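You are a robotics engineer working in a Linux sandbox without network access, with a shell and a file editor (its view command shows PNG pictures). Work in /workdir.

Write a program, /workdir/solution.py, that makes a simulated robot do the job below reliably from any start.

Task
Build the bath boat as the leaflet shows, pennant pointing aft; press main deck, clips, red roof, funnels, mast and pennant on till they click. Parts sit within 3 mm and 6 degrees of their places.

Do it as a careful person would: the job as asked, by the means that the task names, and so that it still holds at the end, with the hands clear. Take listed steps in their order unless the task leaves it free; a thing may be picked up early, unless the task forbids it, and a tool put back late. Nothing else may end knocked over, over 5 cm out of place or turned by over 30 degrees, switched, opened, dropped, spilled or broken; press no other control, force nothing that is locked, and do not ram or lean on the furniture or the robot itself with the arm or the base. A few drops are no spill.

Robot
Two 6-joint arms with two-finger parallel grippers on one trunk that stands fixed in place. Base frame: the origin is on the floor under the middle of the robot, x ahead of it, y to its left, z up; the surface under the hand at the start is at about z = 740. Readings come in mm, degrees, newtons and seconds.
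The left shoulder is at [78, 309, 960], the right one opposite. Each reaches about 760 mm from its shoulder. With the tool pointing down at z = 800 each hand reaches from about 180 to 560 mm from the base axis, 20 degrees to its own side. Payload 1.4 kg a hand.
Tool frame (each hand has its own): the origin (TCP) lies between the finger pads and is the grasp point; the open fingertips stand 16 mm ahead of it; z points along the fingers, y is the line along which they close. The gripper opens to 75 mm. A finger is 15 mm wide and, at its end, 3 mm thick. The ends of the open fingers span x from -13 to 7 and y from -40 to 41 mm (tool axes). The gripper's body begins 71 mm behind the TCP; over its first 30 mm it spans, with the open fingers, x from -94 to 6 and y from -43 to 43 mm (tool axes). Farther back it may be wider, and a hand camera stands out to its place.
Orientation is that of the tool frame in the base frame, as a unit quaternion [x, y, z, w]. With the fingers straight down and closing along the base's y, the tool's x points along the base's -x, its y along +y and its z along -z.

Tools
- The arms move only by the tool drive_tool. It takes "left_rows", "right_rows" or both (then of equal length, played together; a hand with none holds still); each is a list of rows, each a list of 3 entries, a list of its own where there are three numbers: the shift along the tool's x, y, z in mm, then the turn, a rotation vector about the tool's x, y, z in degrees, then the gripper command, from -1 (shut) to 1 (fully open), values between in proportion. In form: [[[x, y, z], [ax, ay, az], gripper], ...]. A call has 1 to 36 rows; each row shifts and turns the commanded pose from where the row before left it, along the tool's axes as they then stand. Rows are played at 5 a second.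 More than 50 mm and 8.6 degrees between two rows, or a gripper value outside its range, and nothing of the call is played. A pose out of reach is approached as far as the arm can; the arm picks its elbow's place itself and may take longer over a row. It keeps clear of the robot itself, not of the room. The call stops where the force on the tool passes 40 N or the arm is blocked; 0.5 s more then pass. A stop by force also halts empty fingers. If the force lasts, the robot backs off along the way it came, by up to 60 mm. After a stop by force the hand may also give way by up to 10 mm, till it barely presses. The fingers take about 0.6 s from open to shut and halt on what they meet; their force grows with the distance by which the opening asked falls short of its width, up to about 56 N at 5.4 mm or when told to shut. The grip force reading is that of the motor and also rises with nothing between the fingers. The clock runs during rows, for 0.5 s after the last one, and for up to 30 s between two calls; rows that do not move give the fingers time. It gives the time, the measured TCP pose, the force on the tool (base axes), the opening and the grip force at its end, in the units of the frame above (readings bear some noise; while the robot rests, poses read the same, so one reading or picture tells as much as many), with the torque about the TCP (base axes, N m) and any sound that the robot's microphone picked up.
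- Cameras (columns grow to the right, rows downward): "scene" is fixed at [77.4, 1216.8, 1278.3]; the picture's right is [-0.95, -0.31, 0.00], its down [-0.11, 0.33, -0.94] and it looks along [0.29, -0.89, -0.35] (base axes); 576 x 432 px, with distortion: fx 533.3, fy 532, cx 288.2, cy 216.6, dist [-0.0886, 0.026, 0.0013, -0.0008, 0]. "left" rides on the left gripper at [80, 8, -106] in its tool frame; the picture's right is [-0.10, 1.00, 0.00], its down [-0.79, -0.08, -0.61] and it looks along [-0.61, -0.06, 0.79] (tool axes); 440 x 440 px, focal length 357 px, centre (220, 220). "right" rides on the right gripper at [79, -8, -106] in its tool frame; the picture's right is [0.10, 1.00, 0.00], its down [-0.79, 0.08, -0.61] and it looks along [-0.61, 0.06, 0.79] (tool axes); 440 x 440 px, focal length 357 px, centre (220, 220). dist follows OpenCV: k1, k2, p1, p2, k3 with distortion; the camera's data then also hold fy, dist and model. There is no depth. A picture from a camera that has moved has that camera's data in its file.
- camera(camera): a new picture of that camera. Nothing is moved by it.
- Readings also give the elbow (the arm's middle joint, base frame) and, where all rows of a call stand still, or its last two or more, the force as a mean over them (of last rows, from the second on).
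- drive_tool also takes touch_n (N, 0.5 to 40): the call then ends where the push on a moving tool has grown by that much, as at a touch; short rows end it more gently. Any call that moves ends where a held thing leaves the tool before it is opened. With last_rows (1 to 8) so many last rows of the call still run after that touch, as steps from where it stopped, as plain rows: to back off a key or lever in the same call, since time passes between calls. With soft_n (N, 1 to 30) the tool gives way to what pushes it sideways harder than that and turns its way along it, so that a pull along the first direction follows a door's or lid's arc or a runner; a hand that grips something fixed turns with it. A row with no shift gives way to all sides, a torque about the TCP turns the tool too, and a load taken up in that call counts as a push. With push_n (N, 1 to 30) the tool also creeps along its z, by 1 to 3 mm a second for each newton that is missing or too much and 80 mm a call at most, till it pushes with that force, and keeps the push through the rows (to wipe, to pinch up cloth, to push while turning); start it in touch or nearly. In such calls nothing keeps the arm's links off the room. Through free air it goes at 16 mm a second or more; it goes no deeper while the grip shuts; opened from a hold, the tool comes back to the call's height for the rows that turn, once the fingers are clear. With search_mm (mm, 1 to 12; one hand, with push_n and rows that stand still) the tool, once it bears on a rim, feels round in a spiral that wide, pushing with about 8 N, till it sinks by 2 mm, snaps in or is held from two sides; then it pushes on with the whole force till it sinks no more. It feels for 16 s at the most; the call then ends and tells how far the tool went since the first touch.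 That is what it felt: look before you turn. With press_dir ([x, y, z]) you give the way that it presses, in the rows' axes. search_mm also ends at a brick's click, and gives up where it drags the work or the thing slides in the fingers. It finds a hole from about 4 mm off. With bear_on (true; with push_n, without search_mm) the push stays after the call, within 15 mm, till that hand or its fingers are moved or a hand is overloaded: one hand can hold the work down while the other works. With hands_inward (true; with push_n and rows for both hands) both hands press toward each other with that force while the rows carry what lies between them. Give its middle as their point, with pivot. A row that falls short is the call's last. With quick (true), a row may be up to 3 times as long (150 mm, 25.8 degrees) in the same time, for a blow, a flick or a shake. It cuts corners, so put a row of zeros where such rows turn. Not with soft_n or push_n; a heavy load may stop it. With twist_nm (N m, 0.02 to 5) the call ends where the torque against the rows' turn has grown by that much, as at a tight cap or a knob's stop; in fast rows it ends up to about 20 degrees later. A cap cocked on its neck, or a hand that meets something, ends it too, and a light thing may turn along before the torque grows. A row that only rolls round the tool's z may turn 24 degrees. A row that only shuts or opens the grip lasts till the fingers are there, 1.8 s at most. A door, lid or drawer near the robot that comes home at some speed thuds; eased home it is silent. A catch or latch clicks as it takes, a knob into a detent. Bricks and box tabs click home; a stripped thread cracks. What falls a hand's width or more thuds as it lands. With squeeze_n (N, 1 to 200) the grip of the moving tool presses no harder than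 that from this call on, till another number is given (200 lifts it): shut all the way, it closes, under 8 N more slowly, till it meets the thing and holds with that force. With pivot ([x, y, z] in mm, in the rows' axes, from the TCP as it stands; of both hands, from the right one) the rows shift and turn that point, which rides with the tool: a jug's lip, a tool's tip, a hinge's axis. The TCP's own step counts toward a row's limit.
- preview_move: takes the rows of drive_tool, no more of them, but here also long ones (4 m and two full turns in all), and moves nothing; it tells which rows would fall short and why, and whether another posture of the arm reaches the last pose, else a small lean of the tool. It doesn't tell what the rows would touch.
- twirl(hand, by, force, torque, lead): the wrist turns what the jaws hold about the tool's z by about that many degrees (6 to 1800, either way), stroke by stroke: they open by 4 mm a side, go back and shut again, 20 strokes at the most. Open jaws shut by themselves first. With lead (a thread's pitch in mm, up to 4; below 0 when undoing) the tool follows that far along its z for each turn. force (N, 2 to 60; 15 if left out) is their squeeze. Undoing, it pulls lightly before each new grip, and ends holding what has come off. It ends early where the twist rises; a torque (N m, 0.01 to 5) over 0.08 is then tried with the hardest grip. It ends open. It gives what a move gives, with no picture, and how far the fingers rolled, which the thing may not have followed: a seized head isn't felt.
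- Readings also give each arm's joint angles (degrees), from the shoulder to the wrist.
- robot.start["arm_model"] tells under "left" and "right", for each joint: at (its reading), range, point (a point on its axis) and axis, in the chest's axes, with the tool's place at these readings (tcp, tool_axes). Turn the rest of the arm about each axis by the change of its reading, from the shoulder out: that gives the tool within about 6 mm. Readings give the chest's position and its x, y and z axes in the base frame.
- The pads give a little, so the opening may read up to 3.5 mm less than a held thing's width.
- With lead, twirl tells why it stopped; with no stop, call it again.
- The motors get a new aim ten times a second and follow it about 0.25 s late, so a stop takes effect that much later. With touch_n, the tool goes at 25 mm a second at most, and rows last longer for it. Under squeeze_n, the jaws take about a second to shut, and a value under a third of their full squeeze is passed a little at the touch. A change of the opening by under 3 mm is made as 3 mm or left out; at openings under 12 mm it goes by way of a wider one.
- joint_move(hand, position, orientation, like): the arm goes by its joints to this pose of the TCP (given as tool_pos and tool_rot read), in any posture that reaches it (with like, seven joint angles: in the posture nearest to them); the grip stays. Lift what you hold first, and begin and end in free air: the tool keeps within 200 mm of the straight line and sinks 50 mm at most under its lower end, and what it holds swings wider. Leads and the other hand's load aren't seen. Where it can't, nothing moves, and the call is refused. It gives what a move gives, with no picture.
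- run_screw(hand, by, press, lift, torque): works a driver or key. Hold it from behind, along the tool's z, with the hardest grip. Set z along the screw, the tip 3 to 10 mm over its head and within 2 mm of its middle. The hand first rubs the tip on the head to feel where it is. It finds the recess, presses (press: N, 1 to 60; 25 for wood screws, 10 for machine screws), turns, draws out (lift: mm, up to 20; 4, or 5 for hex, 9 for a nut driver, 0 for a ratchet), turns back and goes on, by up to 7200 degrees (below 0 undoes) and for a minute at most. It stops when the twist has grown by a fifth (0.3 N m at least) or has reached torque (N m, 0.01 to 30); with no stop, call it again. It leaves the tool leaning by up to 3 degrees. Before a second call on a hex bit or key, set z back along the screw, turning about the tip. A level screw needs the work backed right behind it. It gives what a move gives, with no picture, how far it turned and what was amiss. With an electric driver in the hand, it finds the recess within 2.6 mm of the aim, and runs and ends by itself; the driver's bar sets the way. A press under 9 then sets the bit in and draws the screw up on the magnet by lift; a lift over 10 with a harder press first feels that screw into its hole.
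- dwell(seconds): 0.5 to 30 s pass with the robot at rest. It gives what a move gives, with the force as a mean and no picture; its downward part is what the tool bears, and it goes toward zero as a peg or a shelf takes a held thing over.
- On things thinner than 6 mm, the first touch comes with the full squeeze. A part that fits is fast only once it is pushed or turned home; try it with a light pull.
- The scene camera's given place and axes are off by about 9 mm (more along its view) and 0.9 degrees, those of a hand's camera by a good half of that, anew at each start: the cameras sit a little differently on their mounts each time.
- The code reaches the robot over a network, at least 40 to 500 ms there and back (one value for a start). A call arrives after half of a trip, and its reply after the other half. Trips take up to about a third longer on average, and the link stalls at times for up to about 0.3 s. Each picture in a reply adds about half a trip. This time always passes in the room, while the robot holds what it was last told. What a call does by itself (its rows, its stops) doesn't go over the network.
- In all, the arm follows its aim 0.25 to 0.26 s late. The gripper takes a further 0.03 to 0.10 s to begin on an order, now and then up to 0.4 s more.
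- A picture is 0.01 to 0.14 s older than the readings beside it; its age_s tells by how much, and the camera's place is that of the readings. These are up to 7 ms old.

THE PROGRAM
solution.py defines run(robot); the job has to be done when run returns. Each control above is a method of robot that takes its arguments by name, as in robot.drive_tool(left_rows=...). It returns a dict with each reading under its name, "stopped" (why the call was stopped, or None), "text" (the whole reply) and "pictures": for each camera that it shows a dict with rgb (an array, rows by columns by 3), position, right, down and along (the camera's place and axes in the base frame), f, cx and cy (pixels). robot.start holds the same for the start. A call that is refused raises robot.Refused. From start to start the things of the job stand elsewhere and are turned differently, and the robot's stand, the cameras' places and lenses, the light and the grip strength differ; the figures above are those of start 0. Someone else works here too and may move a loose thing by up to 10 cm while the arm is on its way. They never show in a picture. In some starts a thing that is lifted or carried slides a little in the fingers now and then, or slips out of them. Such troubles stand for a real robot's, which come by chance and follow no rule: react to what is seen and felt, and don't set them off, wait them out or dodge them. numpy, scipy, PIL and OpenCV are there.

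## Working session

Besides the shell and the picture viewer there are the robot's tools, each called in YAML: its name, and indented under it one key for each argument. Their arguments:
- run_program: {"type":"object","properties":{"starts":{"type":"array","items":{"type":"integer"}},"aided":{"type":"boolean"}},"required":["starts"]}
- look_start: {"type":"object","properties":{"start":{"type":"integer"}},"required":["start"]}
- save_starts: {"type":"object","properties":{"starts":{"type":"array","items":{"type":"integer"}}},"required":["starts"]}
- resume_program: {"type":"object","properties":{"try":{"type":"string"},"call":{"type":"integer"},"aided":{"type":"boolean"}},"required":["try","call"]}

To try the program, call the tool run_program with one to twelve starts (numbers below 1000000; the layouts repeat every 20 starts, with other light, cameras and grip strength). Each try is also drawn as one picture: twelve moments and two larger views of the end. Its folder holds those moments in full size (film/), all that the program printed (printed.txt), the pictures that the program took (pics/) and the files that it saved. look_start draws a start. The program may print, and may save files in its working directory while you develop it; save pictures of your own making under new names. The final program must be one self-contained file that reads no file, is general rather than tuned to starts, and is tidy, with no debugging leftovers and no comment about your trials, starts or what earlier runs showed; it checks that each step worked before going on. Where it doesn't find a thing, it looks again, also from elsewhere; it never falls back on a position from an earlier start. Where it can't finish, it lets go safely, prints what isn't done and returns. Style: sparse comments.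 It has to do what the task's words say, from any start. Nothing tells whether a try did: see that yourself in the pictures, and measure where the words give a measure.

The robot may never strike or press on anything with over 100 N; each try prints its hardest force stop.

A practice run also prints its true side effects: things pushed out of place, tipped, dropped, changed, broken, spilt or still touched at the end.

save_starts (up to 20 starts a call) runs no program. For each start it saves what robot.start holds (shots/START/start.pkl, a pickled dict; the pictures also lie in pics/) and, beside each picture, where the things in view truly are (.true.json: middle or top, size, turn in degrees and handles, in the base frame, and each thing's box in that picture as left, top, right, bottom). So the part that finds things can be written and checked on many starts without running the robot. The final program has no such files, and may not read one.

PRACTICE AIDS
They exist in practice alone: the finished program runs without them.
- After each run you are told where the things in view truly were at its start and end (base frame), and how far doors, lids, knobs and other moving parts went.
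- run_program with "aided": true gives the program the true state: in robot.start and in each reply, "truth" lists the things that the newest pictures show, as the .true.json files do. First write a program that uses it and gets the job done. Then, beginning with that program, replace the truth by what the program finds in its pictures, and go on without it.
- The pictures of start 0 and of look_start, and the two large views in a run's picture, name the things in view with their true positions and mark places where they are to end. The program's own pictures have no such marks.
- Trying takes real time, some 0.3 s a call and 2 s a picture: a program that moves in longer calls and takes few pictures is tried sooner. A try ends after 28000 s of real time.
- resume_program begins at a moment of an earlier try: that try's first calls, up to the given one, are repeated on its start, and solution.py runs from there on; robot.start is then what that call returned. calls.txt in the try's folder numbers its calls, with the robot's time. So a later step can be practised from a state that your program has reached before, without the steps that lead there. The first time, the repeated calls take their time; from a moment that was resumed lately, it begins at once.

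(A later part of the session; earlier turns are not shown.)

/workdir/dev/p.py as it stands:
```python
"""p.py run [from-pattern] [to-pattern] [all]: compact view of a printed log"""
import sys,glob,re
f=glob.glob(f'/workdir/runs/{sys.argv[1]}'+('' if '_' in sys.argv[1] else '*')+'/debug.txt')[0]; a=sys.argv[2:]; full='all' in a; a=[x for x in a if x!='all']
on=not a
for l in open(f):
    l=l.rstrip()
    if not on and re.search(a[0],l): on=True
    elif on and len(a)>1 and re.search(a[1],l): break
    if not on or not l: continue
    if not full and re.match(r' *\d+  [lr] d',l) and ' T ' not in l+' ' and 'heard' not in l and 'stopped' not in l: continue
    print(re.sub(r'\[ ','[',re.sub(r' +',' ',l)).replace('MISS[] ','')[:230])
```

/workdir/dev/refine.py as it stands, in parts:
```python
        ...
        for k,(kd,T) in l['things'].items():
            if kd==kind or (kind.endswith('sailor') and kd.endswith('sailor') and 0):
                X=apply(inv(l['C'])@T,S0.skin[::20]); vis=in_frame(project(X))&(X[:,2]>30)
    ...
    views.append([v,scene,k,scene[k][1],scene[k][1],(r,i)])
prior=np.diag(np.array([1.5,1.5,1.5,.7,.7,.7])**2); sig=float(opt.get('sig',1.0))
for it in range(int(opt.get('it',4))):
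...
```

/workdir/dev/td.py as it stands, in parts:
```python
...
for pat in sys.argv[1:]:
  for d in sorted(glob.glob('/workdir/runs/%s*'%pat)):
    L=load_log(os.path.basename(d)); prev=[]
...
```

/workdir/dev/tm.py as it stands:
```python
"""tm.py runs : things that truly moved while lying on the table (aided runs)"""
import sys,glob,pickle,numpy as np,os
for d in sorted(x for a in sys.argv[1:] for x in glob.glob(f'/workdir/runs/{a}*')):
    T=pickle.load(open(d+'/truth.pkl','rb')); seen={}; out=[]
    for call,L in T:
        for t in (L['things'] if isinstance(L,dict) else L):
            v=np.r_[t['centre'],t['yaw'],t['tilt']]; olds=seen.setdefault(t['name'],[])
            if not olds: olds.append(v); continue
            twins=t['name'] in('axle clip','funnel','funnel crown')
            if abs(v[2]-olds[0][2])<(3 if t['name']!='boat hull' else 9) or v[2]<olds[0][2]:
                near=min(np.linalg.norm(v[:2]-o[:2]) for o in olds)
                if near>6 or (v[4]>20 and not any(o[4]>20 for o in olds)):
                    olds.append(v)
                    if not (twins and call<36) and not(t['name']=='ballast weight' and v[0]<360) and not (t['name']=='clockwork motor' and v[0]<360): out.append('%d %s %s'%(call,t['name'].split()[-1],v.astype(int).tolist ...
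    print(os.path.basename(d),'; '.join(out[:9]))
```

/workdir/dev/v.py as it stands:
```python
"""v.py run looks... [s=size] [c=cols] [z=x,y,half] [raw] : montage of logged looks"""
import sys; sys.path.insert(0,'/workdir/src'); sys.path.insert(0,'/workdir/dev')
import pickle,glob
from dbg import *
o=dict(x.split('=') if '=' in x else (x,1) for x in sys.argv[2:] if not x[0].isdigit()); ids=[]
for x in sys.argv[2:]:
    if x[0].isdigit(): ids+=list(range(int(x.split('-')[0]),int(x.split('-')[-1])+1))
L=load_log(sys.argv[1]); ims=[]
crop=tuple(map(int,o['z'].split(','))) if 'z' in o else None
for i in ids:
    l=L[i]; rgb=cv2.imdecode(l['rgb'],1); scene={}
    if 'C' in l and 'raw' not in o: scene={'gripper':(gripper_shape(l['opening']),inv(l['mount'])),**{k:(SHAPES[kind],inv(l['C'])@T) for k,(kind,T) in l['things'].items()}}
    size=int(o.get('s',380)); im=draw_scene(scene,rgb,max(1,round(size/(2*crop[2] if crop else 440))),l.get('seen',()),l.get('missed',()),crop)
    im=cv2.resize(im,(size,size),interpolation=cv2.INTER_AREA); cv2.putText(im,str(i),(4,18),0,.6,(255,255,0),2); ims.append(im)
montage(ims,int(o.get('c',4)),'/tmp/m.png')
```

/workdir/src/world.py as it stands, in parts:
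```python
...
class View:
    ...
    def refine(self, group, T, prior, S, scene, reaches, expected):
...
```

```bash
cd /workdir; export OMP_NUM_THREADS=1 OPENBLAS_NUM_THREADS=1; ls runs/*/log.pkl | tail -22 | tr '\n' ' '; sed -i "s#for d in sorted(glob.glob('/workdir/runs/%s\*'%pat)):#for d in sorted(glob.glob('/workdir/runs/%s*/log.pkl'%pat)):\n    d=os.path.dirname(d)#" dev/td.py; python3 dev/td.py 019 020 021 022 023
```

```text
runs/015_start33/log.pkl runs/015_start34/log.pkl runs/015_start35/log.pkl runs/016_start0/log.pkl runs/016_start1/log.pkl runs/016_start2/log.pkl runs/016_start3/log.pkl runs/016_start4/log.pkl runs/016_start5/log.pkl runs/016_start6/log.pkl runs/016_start7/log.pkl runs/021_start0/log.pkl runs/021_start2/log.pkl runs/021_start4/log.pkl runs/021_start6/log.pkl runs/022_start2/log.pkl runs/023_start0/log.pkl runs/023_start2/log.pkl runs/023_start3/log.pkl runs/023_start4/log.pkl runs/023_start6/log.pkl runs/023_start7/log.pkl motor          n 7 along,perp,score [-0.   0.1 80.5] sd [ 0.4  0.4  3.5] [ 0.1 -0.3 -0.1 -0.3 -0.   1.   0.5]
ballast        n 7 along,perp,score [-0.1 -0.2 85.8] sd [ 0.4  0.3  1.3] [-0.7  0.4 -0.3  0.2  0.2 -0.1 -0.8]
deck           n 7 along,perp,score [-0.3  0.2 73.9] sd [ 0.4  0.3  4.2] [-0.9 -0.3 -0.4  0.3 -0.4  0.1 -0.2]
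wheel          n 7 along,perp,score [  0.    0.1  80.7] sd [ 0.3  0.4  2.9] [-0.3 -0.1 -0.6  0.   0.1  0.2  0.2]
clip           n43 along,perp,score [-0.1 -0.1 89.6] sd [ 0.5  0.4  6.7] [-0.8 -0.2 -0.6 -0.2 -0.4  0.  -0.   0.2  0.  -0.6 -0.5 -0.2]
cabin          n 5 along,perp,score [-0.7 -0.6 94.4] sd [ 0.9  0.6  0.7] [-2.2 -0.1 -0.8 -0.7  0.6]
sun deck       n 5 along,perp,score [-0.3  0.1 75.2] sd [ 0.3  0.4  3.8] [-0.3 -0.3  0.5  0.3 -0.3]
life ring      n 7 along,perp,score [ 0.4 -0.  72.1] sd [  0.3   0.4  11. ] [ 0.7  0.6  0.1  0.1  0.6 -0.   0.4]
wheelhouse     n 5 along,perp,score [ 0.5 -0.2 91.5] sd [ 0.5  0.5  4.5] [ 0.5  0.9  0.3  0.9 -0.3]
roof           n 5 along,perp,score [  0.4   0.3  89.9] sd [ 0.2  0.3  3.5] [-0.   0.3  0.4  0.4  0.7]
orange sailor  n 5 along,perp,score [-0.1 -0.1 77.2] sd [ 0.1  0.3  3. ] [ 0.  -0.2 -0.1 -0.2 -0.1]
green sailor   n 5 along,perp,score [ 2.4 -1.3 71.3] sd [ 0.5  0.5  3.3] [ 2.4  2.5  2.2  1.3  2.7]
blue sailor    n 5 along,perp,score [ 1.7 -0.9 73.5] sd [ 0.3  0.4  3.3] [ 2.1  1.9  1.7  1.3  1.5]
mast           n 5 along,perp,score [-1.1 -0.  78. ] sd [ 0.2  0.4  6.7] [-1.  -0.8 -1.1 -1.2 -1.5]
funnel         n10 along,perp,score [-0.1 -0.2 72.3] sd [ 0.6  0.5  7.2] [-0.  -0.2  0.5 -0.8  0.8 -0.4  0.3 -0.5  0.8 -0.5]
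pennant        n 7 along,perp,score [ 1.5 -0.8 74. ] sd [ 0.3  0.6  4.7] [ 1.5  2.   1.5  0.9  1.5  1.2  1.4]
crown          n 4 along,perp,score [-0.6 -0.1 67.1] sd [  0.3   0.2  11.1] [-0.2 -1.  -0.9 -0.3]
```

```bash
cd /workdir; export OMP_NUM_THREADS=1 OPENBLAS_NUM_THREADS=1; python3 - <<'E'
s=open('dev/refine.py').read()
s=s.replace("if kd==kind or","if 'held' in opt and (k in l.get('held',[]))!=int(opt['held']): continue\n            if k not in l.get('seen',{}): continue\n            if kd==kind or")
s=s.replace("prior=np.diag(np.array([1.5,1.5,1.5,.7,.7,.7])**2)","prior=np.diag(np.array([float(opt.get('p',1.5))]*3+[.7,.7,.7])**2)")
open('dev/refine.py','w').write(s)
E
R="022_start2 023_start0 023_start2 023_start3 023_start4 023_start6"; python3 dev/refine.py pennant $R held=1 p=0.5 | tail -2; python3 dev/refine.py mast $R held=0 p=0.5 | tail -2;  python3 dev/refine.py mast $R held=1 p=0.5 | tail -2; python3 dev/refine.py pennant $R held=0 p=0.5 | tail -2; ONLY="sailor" python3 dev/ts.py 023
```

```text
scores 45 [0.58 0.72 0.78]
pennant 7>7.0  18.6>18.4  5>5.0  20.6>20.5  6>5.9?  2.9>2.7?  19.4>19.7  32.8>32.5?  12>11.9?  1.5>1.4
scores 45 [0.75 0.84 0.89]
mast 7.8>7.8  12.4>12.3  5.8>5.8  69.8>69.7  3.2>3.2  82.4>82.2
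scores 25 [0.7  0.8  0.84]
mast 7.8>7.8  12.4>12.2  5.8>5.9  69.8>69.9  3.2>3.3  82.4>82.6
scores 45 [0.42 0.8  0.92]
pennant 7>7.0  18.6>18.1  5>5.1  20.6>20.3  6>6.3  2.9>2.5  19.4>19.1  32.8>33.2  12>11.2  1.5>1.5
orange sailor     n 5 probes 22223 slip [ 0.  0.  0.] sd [ 0.  0.  0.] seated [ 0.   0.4 -1.1] sd [ 0.2  0.4  0.2]
     023_start0 r  -30   0 2 [ 0.  0.  0.] [ 0.1 -0.2 -0.9  0.2  0.   0.3] [ 1.5] True
     023_start2 r  -45   0 2 [ 0.  0.  0.] [ 0.3  0.6 -1.1  0.1  0.3  0.3] [-0.9] True
     023_start3 r  -46   0 2 [ 0.  0.  0.] [ 0.2  0.6 -0.9 -0.4  0.1 -0.3] [-0.4] True
     023_start4 r  -30   0 2 [ 0.  0.  0.] [-0.4  0.8 -1.2 -0.3  0.2  0.2] [-0.9] True
     023_start6 r  -45   0 3 [ 0.  0.  0.] [-0.1  0.1 -1.3  0.3  0.1 -0. ] [ 2.6 -0.8] True
green sailor      n 5 probes 34223 slip [-1.9  1.  -1.1] sd [ 1.   0.6  0.6] seated [-1.6  0.7 -0.2] sd [ 0.6  0.1  0.9]
     023_start0 r   60  20 3 [-2.6  1.1 -1.2] [-2.6  0.8 -1.1 -0.3  0.2 -0.1] [ 3.9  1. ] True
     023_start2 r   60  20 4 [-2.4  1.4 -1.3] [-1.2  0.8 -0.3  0.3  0.6 -0.3] [ 2.9  2.1  0.7] True
     023_start3 r   60  20 2 [-2.7  0.9 -1.3] [-1.5  0.8  0.3  0.2  0.6  0.1] [ 1.2] True
     023_start4 r   60  20 2 [ 0.  0.  0.] [-1.   0.5  1.3  0.4  0.5  0.1] [ 1.3] True
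     023_start6 r   60  20 3 [-1.8  1.7 -1.8] [-1.5  0.5 -1.   0.1 -0.1 -0.4] [ 2.6  1.7] True
blue sailor       n 5 probes 23222 slip [-1.2  0.6 -0.9] sd [ 0.9  0.5  0.5] seated [-1.   0.7 -0.6] sd [ 0.4  0.1  0.7]
     023_start0 r   75  15 2 [-2.1  1.1 -1.3] [-1.   0.6  0.6 -0.3  0.5 -0.1] [ 0.3] True
     023_start2 r   75  15 3 [-1.8  1.2 -1. ] [-1.6  0.9 -0.7  0.4  0.7 -0.1] [ 3.7 -0.6] True
     023_start3 r   74  10 2 [-1.9  0.5 -1. ] [-1.   0.8 -1.5  0.1  0.6 -0.2] [ 0.3] True
     023_start4 r   75  15 2 [ 0.  0.  0.] [-0.5  0.7 -0.6  0.   0.6 -0.1] [ 1.2] True
     023_start6 r   75  15 2 [-0.1  0.3 -1.4] [-0.7  0.5 -0.6  0.3  0.4 -0.3] [ 0.1] True
```

View /tmp/m.png

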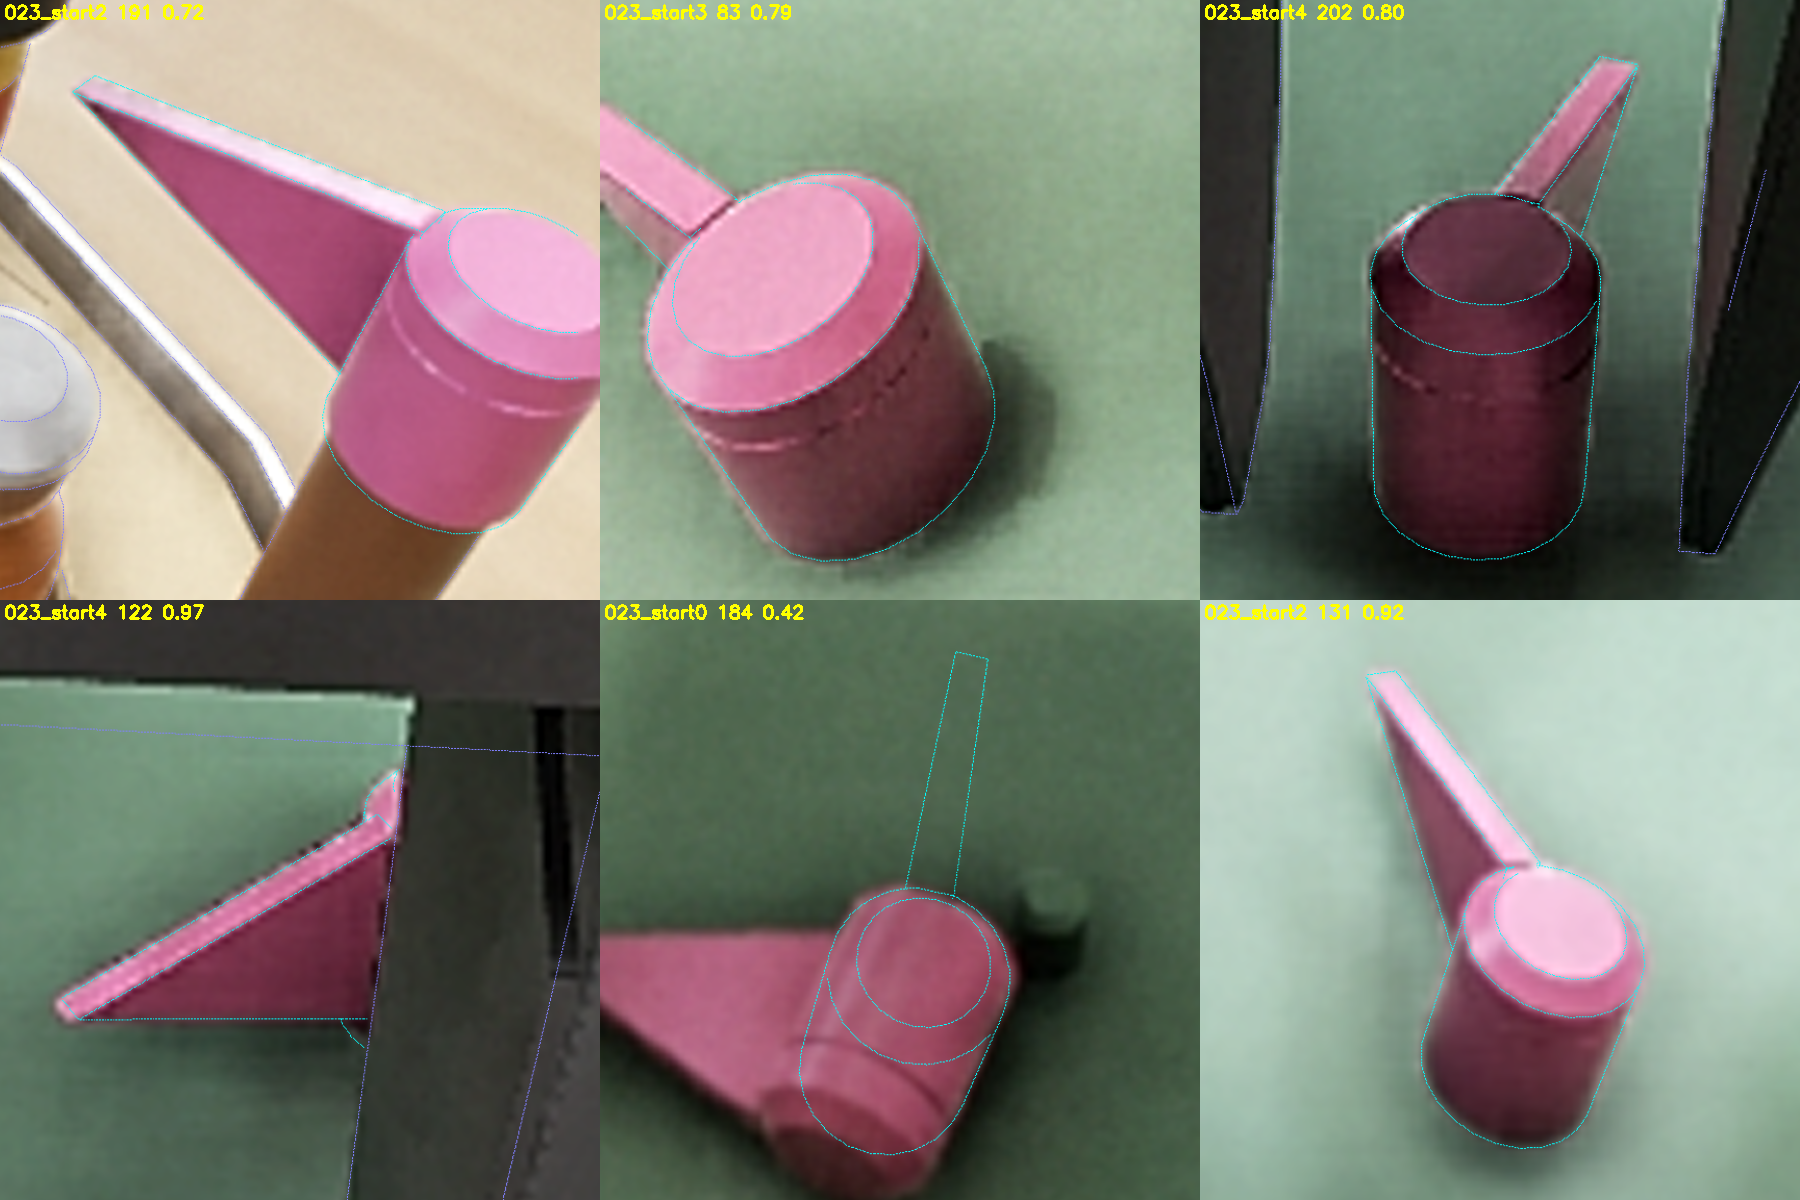

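```bash
cd /workdir; export OMP_NUM_THREADS=1 OPENBLAS_NUM_THREADS=1; python3 dev/p.py 023_start7 "===== port clip" "no way" | cut -c1-200 | head -70
```

```text
===== port clip call 145 t 263.1
 grasp clip 5 left yaw -1 pitch 10 spin 0 at [0. 3.5 10. ] gap 1.3 cost 5.8 thing [537.7 375.3 746.9] -91.4 tilt 0 0.2s
 147 LOOK#49 l cabin:81 clip:81 clip:87 0.2s
 150 LOOK#50 l cabin:81 clip:79 clip:83 0.2s
 154 LOOK#51 l clip:87 cabin:85 clip:83 slip[-0.4 -0. -0.4 0.1 -0.6 -0. ] 0.2s
 156 LOOK#52 r hull:66 deck:62 green:97 0.9s
 158 r d[-1. -0.9 -11. ] e[0.5 -0.5 6.6] F[1 1 16] o0.0 T
 160 LOOK#53 l clip:84 hull:76 deck:66 wheel:91 clip:62 rel [0.8 -1.7 43.9 0.6 -0. -0.2] 0.7s
 162 LOOK#54 l clip:85 hull:74 deck:65 wheel:87 clip:61 rel [-0.1 4.9 14.6 0.6 0.2 -0.1] 0.6s
 165 l d[-0.2 0. -7.8] e[-0.3 -0.2 0.3] F[-2 0 1] o25.2 T rel [-0.1 3.2 2.7 0.5 0.2 -0.1]
 166 l d[-1.2 -0.6 -2.1] e[1.6 -0.5 3.6] F[1 0 11] o25.2 T rel [0.4 2.1 0.7 1. 0.1 -0.3]
 167 LOOK#55 l clip:84 hull:61 deck:71 wheel:84 clip:66 rel [-0.4 3.1 1.9 1.2 -0.1 -0. ] 1.0s
 168 l d[-0.5 -0.1 -1.1] e[3.5 -0.4 5.1] F[-2 1 15] o25.2 T rel [-0.4 2.7 0.8 1.3 0.1 -0.1]
 169 l d[0. 0.2 -0.3] e[4.2 -0.4 6.5] F[0 1 18] o25.2 T rel [-0.7 2.7 0.5 1.3 0.1 -0.1]
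 170 l d[-0.2 -0.3 -0.2] e[4.6 -1. 8. ] F[1 0 22] o25.2 T rel [-0.3 2.5 0.3 1.4 -0. -0.1]
 171 l d[-0.2 -0. -0.5] e[5. -1.2 9.3] F[0 0 23] o25.2 T rel [-0.3 2.1 -0.2 1.1 0.1 -0.1]
 172 l d[0.2 -0.2 0.9] e[6. -1.6 11.9] F[-1 1 26] o25.2 T rel [-0. 2.5 0.7 1.3 -0. -0.1] stopped:stopped in row 3 (left hand): the force on the tool passed its limit at 40 N (the readings are from aft
 173 l d[-0.4 -0.6 -0.3] e[1.5 -0.7 1. ] F[-2 2 6] o25.2 T rel [0.4 1.8 0.4 0.8 0.2 -0.2] {'stops so far': '1, the hardest at 40 N'}
 174 l d[0.5 0.1 0.6] e F[0 0 1] o39.1 T {'stops so far': '1, the hardest at 40 N'}
 177 LOOK#56 l hull:73 deck:67 wheel:90 clip:87 clip:60 own[0.3 1.1 0.5 -6.3 -1.5 -1.5] 0.7s
 181 LOOK#57 l hull:80 deck:68 wheel:92 clip:81 funne:92 own[0.1 0.8 0.7 -7.1 -0.7 -0.9] 0.6s
 184 LOOK#58 r hull:90 deck:75 wheel:79 cabin:82 clip:73 clip:51 own[0. -0.1 0.7 -6. -0.1 0.7] 0.6s
!!!!! 184 Trouble: the port clip does not sit right
===== port clip call 184 t 338.5
 grasp clip 5 left yaw 2 pitch 10 spin 0 at [0. 3.5 10. ] gap 1.3 cost 7.6 thing [402.8 174.7 775.5] -88.4 tilt 6 0.4s
 187 LOOK#59 l hull:74 deck:65 wheel:93 clip:91 clip:62 own[-0.2 -0.2 1.6 -8.5 -0.6 -0.4] 0.8s
 190 LOOK#60 l hull:71 deck:68 wheel:91 clip:92 clip:66 own[-0.1 0. 1.5 -7.9 -0.9 -0.6] 0.9s
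 194 LOOK#61 l clip:81 hull:75 deck:65 wheel:92 clip:63 slip[-1.3 0.1 -1.4 -0.1 -0.6 -0.1] rel [-0.4 0.6 31.5 -7.3 -0.7 -0.8] 0.8s
 196 LOOK#62 r hull:67 deck:67 green:92 0.6s
 198 r d[-1.2 1. -11.9] e[-1.2 0. 6.1] F[1 0 14] o0.0 T {'stops so far': '1, the hardest at 40 N'}
 200 LOOK#63 l clip:80 hull:76 deck:66 wheel:91 clip:60 rel [0.7 -0.6 44.3 -0.4 -0.4 0.3] 0.7s
 202 LOOK#64 l clip:81 hull:74 deck:68 wheel:86 clip:61 rel [0.1 3.3 14.3 -0.2 0.2 -0. ] 0.8s
 204 l d[-0. -0.1 -8. ] e[0. -0. 0.5] F[0 0 1] o25.2 T rel [-0.4 2.9 3. -0.3 0.2 -0.2] {'stops so far': '1, the hardest at 40 N'}
 205 l d[-1.2 -0.6 -1.7] e[1.8 -0.6 4.3] F[1 0 12] o25.2 T rel [0.3 1.7 1.3 -0. 0.1 -0.3] {'stops so far': '1, the hardest at 40 N'}
 206 LOOK#65 l clip:90 hull:62 deck:71 wheel:84 clip:62 rel [-0.3 2.7 2.4 0.2 0. -0.2] 1.5s
 207 l d[-1.1 -0.2 -0.8] e[3.6 -1.2 5.9] F[0 2 15] o25.2 T rel [-0. 1.6 1.6 0.2 0. -0.3] {'stops so far': '1, the hardest at 40 N'}
 208 l d[-0.1 -0. -0.3] e[4.3 -1.5 7.3] F[1 1 18] o25.2 T rel [-0. 1.5 1.3 0.2 0. -0.3] {'stops so far': '1, the hardest at 40 N'}
 209 l d[-0. 0.3 -0.5] e[5.1 -1.5 8.4] F[1 0 21] o25.2 T rel [-0.3 1.6 0.8 0.5 -0.1 -0.3] {'stops so far': '1, the hardest at 40 N'}
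 210 l d[-0.1 -0.2 -0.4] e[5.9 -2. 9.8] F[-1 2 23] o25.2 T rel [-0. 1.3 0.4 0.2 -0.1 -0.3] {'stops so far': '1, the hardest at 40 N'}
 211 l d[-1.4 0.5 -1.1] e[5.3 -1.9 10.5] F[-1 2 26] o25.2 T rel [-0.6 -0.3 -0.7 -0.1 0.1 -0.3] {'stops so far': '1, the hardest at 40 N'}
 212 l d[-0.9 0.5 -0.7] e[5.2 -1.7 11.6] F[0 1 28] o25.2 T rel [-1.1 -1.2 -1.4 -0.1 0.2 -0.2] {'stops so far': '1, the hardest at 40 N'}
 213 l d[-1. 0.4 -2.1] e[5.1 -1.6 11.2] F[0 1 28] o25.2 T rel [-1.5 -2.4 -3.5 -0.6 0.3 -0.3] {'stops so far': '1, the hardest at 40 N'}
 214 l d[-0.8 0.4 -1.9] e[5.2 -1.6 11. ] F[1 0 31] o25.2 T rel [-1.9 -3.2 -5.5 -0.5 0.3 -0.3] {'stops so far': '1, the hardest at 40 N'}
 215 l d[-0.2 -0. -0.3] e[5.8 -1.9 12.4] F[1 1 33] o25.2 T rel [-1.9 -3.5 -5.8 -0.7 0.3 -0.3] {'stops so far': '1, the hardest at 40 N'}
 216 l d[-0.1 0.1 -0.1] e[6.6 -2.1 13.9] F[2 -1 37] o25.2 T rel [-2. -3.5 -5.9 -0.5 0.3 -0.3] {'stops so far': '1, the hardest at 40 N'}
 217 l d[5.4 -2. 7.6] e[2.2 -0.6 2.2] F[0 1 5] o25.2 T rel [0.3 2.2 1.6 0.3 -0.2 -0.3] {'stops so far': '1, the hardest at 40 N'}
 218 l d[-0.3 0.5 -1.1] e F[-1 1 5] o39.1 T {'stops so far': '1, the hardest at 40 N'}
 221 LOOK#66 l hull:74 deck:69 wheel:87 clip:60 MISS['clip 5'] own[0. 0. -0. 0. 0. 0.] 0.9s
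 225 LOOK#67 l hull:75 deck:68 wheel:89 funne:97 MISS['clip 5'] own[0. 0. -0. 0. 0. 0.] 0.9s
 228 LOOK#68 r hull:91 deck:74 wheel:77 cabin:79 clip:42 clip:52 own[-2.8 -17. -4. 4.6 -3. -1.1] 0.6s
 231 LOOK#69 l hull:76 deck:62 wheel:79 cabin:93 MISS['clip 5'] own[-2.8 -17. -3.9 4.6 -2.9 -1.1] 0.7s
 234 LOOK#70 r hull:74 deck:65 wheel:74 cabin:89 clip:47 own[-2.8 -17. -3.9 4.6 -2.9 -1.1] 0.7s
!!!!! 234 Trouble: the port clip does not sit right
===== port clip call 234 t 444.8
 grasp NONE clip 5 [385.6 177.2 770.8]
 237 LOOK#71 l hull:77 deck:72 wheel:87 clip:60 MISS['clip 5'] own[-2.8 -17. -3.9 4.6 -2.9 -1.1] 0.9s
```

```bash
cd /workdir; export OMP_NUM_THREADS=1 OPENBLAS_NUM_THREADS=1; python3 dev/p.py 023_start4 "===== port clip" "Trouble" | cut -c1-200 | head -40;  python3 dev/p.py 023_start2 "===== port clip" "PLACED" | cut -c1-200 | tail -14; python3 dev/p.py 023_start2 "===== life ring" "Trouble" | cut -c1-200 | head -40
```

```text
===== port clip call 151 t 203.2
 grasp clip 5 left yaw 0 pitch 10 spin 0 at [0. 3.5 10. ] gap 1.3 cost 5.8 thing [536.1 386.2 746.8] -89.8 tilt 0 0.2s
 153 LOOK#49 l cabin:79 clip:90 clip:86 0.2s
 156 LOOK#50 l cabin:83 clip:83 clip:88 0.2s
 159 LOOK#51 l clip:92 cabin:86 clip:86 0.2s
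 161 LOOK#52 r hull:73 deck:79 sun:89 green:77 0.4s
 164 r d[-0.9 -1.1 -9.4] e[-0.5 -0.5 7.6] F[0 0 17] o0.0 T
 166 LOOK#53 l clip:91 hull:76 deck:73 wheel:77 clip:67 rel [-0.5 0.4 42.7 0.1 0. -0.2] 0.3s
 168 LOOK#54 l clip:92 hull:72 deck:76 wheel:85 clip:81 rel [0.2 2.5 15.5 0.3 -0. -0.2] 0.3s
 171 l d[0.8 -0.4 -8.4] e[0.8 -0.4 -0.5] F[-1 0 1] o24.9 T rel [0.3 3.9 2. 0.3 -0.1 -0.2]
 172 l d[-1.8 -0. -1.4] e[2. -0.4 3.6] F[-1 1 11] o24.9 T rel [0.3 2.1 0.6 0.4 -0.1 0. ]
 173 LOOK#55 l clip:95 hull:71 deck:76 wheel:84 rel [0.2 3.1 1.8 0.7 -0.1 0. ] 0.4s
 174 l d[-0.4 -0.3 -0.7] e[4.2 -2.3 5.4] F[-1 1 16] o24.9 T rel [0.5 2.8 1.1 0.8 -0. -0.2]
 175 l d[-0.1 0.8 -0.6] e[4.9 -2.2 6.5] F[-1 0 19] o24.9 T rel [-0.3 2.6 0.5 0.6 -0. 0. ]
 176 l d[-0.3 0.4 -0.5] e[5.4 -2.5 7.8] F[1 0 23] o24.9 T rel [-0.7 2.5 0. 0.8 -0.1 0. ]
 177 l d[-1. -0.7 -0.6] e[5.2 -3.9 8.9] F[1 0 24] o24.9 T rel [-0.1 1.5 -0.6 0.7 -0. -0.2]
 178 l d[-0.9 0.1 -0.9] e[5.1 -4.4 9.8] F[-1 1 26] o24.9 T rel [-0.3 0.4 -1.5 0.2 0.3 0. ]
 179 l d[-0.2 0.8 -1.6] e[5.7 -4.3 9.9] F[1 0 27] o24.9 T rel [-1.2 0.2 -3. 0.2 0.3 0.2]
 180 l d[-1. 0.9 -1.9] e[5.5 -4.1 9.7] F[0 -1 28] o24.9 T rel [-2.1 -0.7 -4.9 0.2 0.3 0.3]
 181 l d[-0.6 0.4 -1.8] e[5.6 -4.4 9.6] F[0 0 29] o24.9 T rel [-2.6 -1.5 -6.7 -0.3 0.5 0.2]
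 182 l d[-0.5 -0.4 -0.4] e[5.9 -5.5 10.8] F[1 0 30] o24.9 T rel [-2.2 -2. -7.1 -0.1 0.5 0.2]
 183 l d[-0.1 0. -0.1] e[6.5 -6.2 12.4] F[1 -1 33] o24.9 T rel [-2.2 -2. -7.2 0. 0.5 0.2]
 184 l d[4.6 -3.1 7.5] e[2.6 -1.4 0.9] F[-2 1 4] o24.9 T rel [1.2 2.9 0.3 0.9 0. 0. ]
 185 l d[-1.2 0.7 -1.3] e F[0 0 2] o39.7 T
 188 LOOK#56 l hull:74 deck:73 wheel:86 clip:97 clip:71 own[0.5 2.5 1. -0.6 -0.2 0.1] 0.4s
 169 LOOK#53 l clip:81 hull:75 deck:75 wheel:84 rel [0.8 -2.9 42. 0.3 -0.3 -0.1] 0.5s
 171 LOOK#54 l clip:84 hull:74 deck:73 wheel:83 rel [0.6 5.1 16.9 0.4 -0.1 -0.1] 0.5s
 176 l d[0.4 -0.1 -7.4] e[0.4 -0.2 1.1] F[0 0 1] o25.2 T rel [-0.2 3.5 3.6 0.3 -0.1 0.1]
 177 l d[-1.6 0.1 -2.8] e[1.8 0. 3.9] F[2 -1 12] o25.2 T rel [-0.2 2. 0.8 0.5 -0.2 -0.1]
 178 LOOK#55 l clip:93 hull:71 deck:75 wheel:88 rel [-0.2 2.8 1.9 0.8 -0.1 -0. ] 0.6s
 179 l d[-0.8 0.6 -0.8] e[7.4 -1.6 5.9] F[-1 0 14] o25.2 T rel [-0.9 1.9 1.1 0.7 -0.1 0.1]
 180 l d[-0.6 -0.9 -0.5] e[9.1 -3.5 7.3] F[-1 0 17] o25.2 T rel [0. 1.3 0.6 0.6 -0.1 -0.1]
 181 l d[-0.5 0. -0.5] e[10.8 -4.4 8.6] F[-1 1 20] o25.2 T rel [-0. 0.6 0.2 0.4 0. -0.1]
 182 l d[-1. 0.7 -0.7] e[12.1 -4.6 9.6] F[0 0 23] o25.2 T rel [-0.7 -0.5 -0.5 0.2 -0.1 0. ]
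 183 l d[-1.9 0.3 -1.3] e[12.5 -5.2 10.1] F[1 0 24] o25.2 T rel [-1.2 -2.5 -1.8 -0.1 0.2 -0.1]
 184 l d[-0.3 -0.1 -1.1] e[14.5 -6.2 10.7] F[1 0 25] o24.9 T rel [-1. -2.9 -3. -0.1 0.1 -0.1] {'heard': 'snap'}
 185 l d[4. -1.1 3.7] e[1.4 -0.6 1.4] F[-4 2 4] o24.9 T rel [0.2 1.4 0.7 0.5 -0. 0. ]
 186 l d[-0.3 2.3 -0.5] e F[-1 1 5] o38.9 T
 189 LOOK#56 l hull:71 deck:71 wheel:71 clip:91 own[-0. 0.4 0.5 -0.1 -0.1 0.1] 0.5s
===== life ring call 272 t 336.4
 grasp life ring 9 right yaw 30 pitch 15 spin 0 at [0. 0. 2.8] gap 0.6 cost 5.6 thing [568.2 -343.3 744.5] -90.0 tilt 0 1.1s
 274 LOOK#80 r roof:79 funne:81 wheel:89 mast:70 life:83 funne:84 0.2s
 276 LOOK#81 r roof:74 mast:73 funne:75 penna:73 wheel:93 life:80 funne:87 0.2s
 279 LOOK#82 r mast:69 roof:85 funne:93 wheel:90 penna:63 life:71 0.4s
 283 LOOK#83 r life:55 mast:75 funne:84 roof:71 penna:72 wheel:91 funne:94 0.5s
 285 LOOK#84 r life:40 hull:83 deck:75 sun:77 cabin:86 wheel:78 clip:54 clip:42 rel [1. -4.4 43.7 -0.8 -0.4 0.7] 0.9s
 287 LOOK#85 r hull:72 deck:78 sun:77 cabin:90 wheel:77 clip:60 clip:41 MISS['life ring 9'] rel [0.5 0.2 17.1 0.2 -0.1 -0.2] 1.1s
 289 LOOK#86 r life:56 roof:83 wheel:82 funne:87 mast:65 funne:90 0.3s
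 292 r d[0.6 1. -16.9] e[0.6 0.7 0.1] F[-3 0 0] o31.3 T
 293 r d[1.7 -1.9 0.1] e F[1 0 2] o46.4 T
```

```bash
cd /workdir; export OMP_NUM_THREADS=1 OPENBLAS_NUM_THREADS=1; python3 dev/v.py 023_start2 82 83 84 85 s=450 c=4 z=230,260,80; cp /tmp/m.png /tmp/a.png; python3 dev/v.py 023_start2 82 83 84 85 s=450 c=4 z=230,260,80 raw; python3 -c "
import cv2,numpy as np
cv2.imwrite('/tmp/m.png',np.vstack([cv2.imread('/tmp/a.png'),cv2.imread('/tmp/m.png')]))"
```

```text
(no output)
```

View /tmp/m.png

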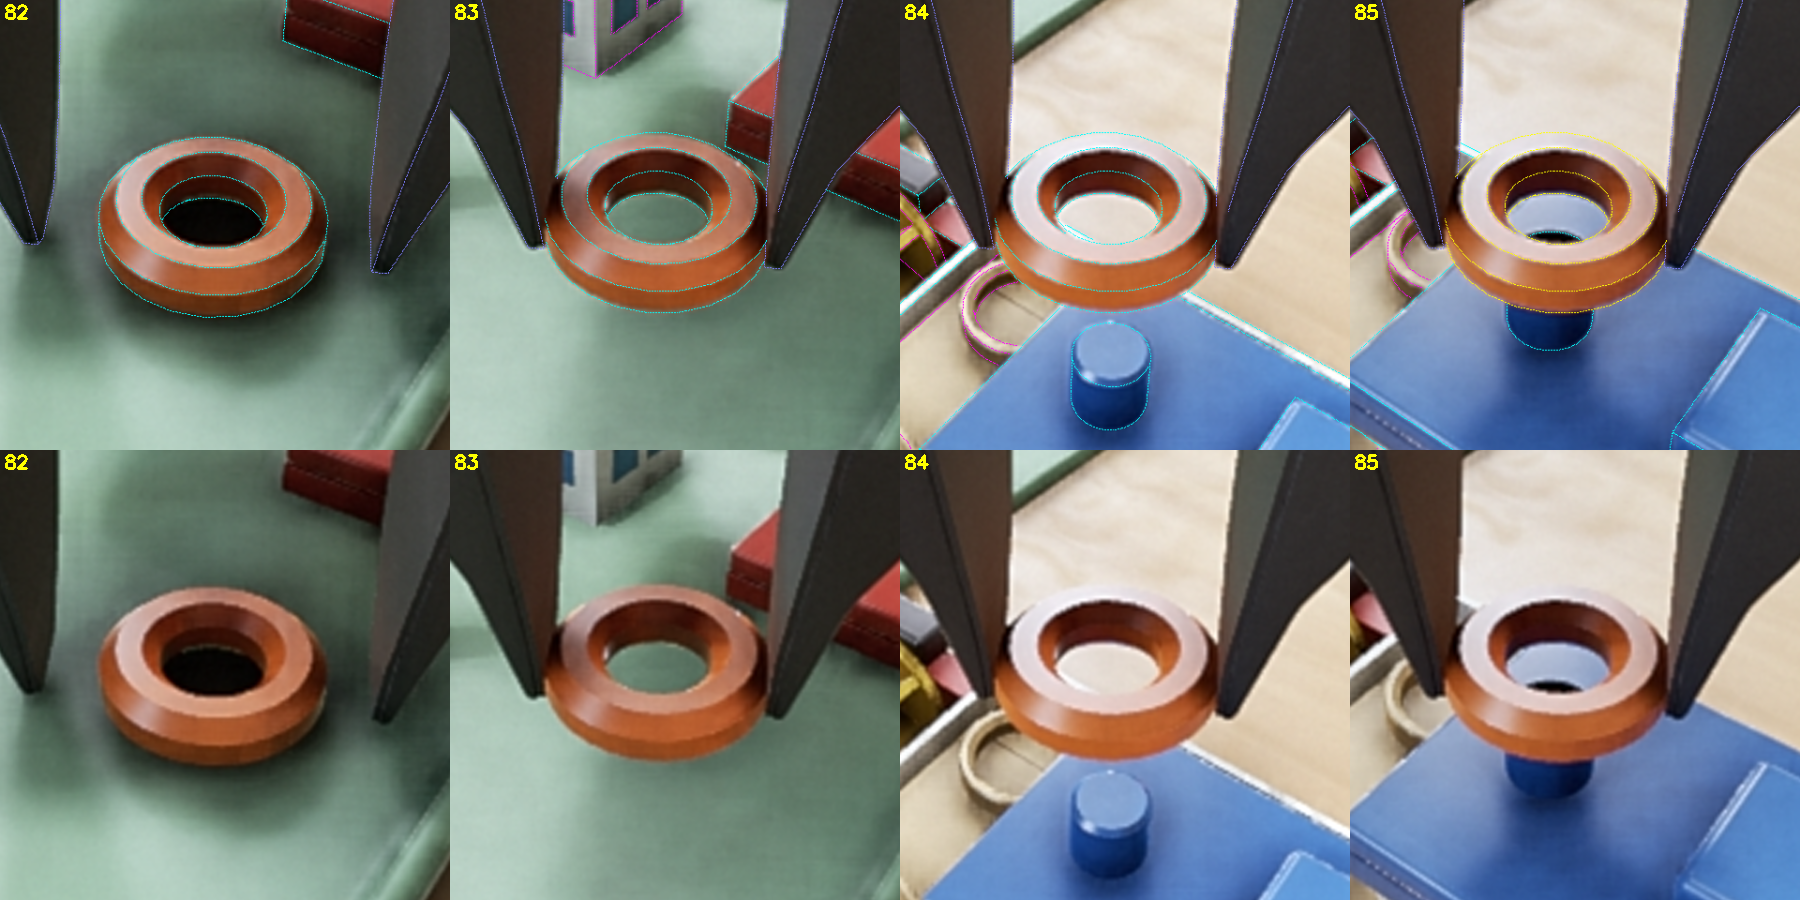

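```bash
cd /workdir; ls runs/023_start2 runs/023_start2/film | grep -v ck_ | tr '\n' ' '; export OMP_NUM_THREADS=1; python3 dev/tm.py 023 | head -30; python3 dev/v.py 023_start2 178 179 186 187 s=440 c=4 raw
```

```text
runs/023_start2: calls.txt debug.txt film film.png log.pkl pics printed.txt push.pkl solution.py truth.pkl  runs/023_start2/film: 00_0s.png 01_39s.png 02_80s.png 03_105s.png 04_148s.png 05_206s.png 06_287s.png 07_395s.png 08_546s.png 09_643s.png 10_755s.png 11_875s.png 023_start0 45 hull [357, 44, 762, -89, 0]; 145 wheel [352, 173, 770, -89, 90]; 308 ring [553, -325, 750, -93, 0]; 311 ring [530, -301, 749, -96, 0]
023_start2 46 hull [367, 44, 762, -89, 0]; 66 motor [365, 98, 758, -89, 2]; 93 weight [367, 16, 755, -89, 1]; 118 hull [368, 50, 762, -89, 0]; 148 wheel [367, 177, 770, -89, 90]; 189 motor [369, 104, 757, -89, 0]
023_start3 45 hull [359, 41, 762, -90, 0]; 153 wheel [358, 165, 770, -89, 90]
023_start4 46 hull [352, 45, 762, -90, 0]; 146 wheel [353, 172, 770, -90, 89]; 486 wheel [360, 172, 770, -91, 90]; 634 hull [358, 46, 762, -91, 0]
023_start6 49 hull [362, 45, 762, -90, 0]; 70 motor [361, 100, 758, -89, 2]; 97 weight [362, 12, 755, -89, 1]; 154 wheel [360, 174, 770, -90, 89]; 547 hull [363, 51, 762, -89, 0]
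023_start7 45 hull [363, 49, 762, -89, 0]; 65 motor [361, 103, 757, -89, 2]; 88 weight [365, 16, 756, -88, 2]; 140 wheel [362, 176, 770, -89, 90]; 221 clip [433, 181, 746, -73, 90]
```

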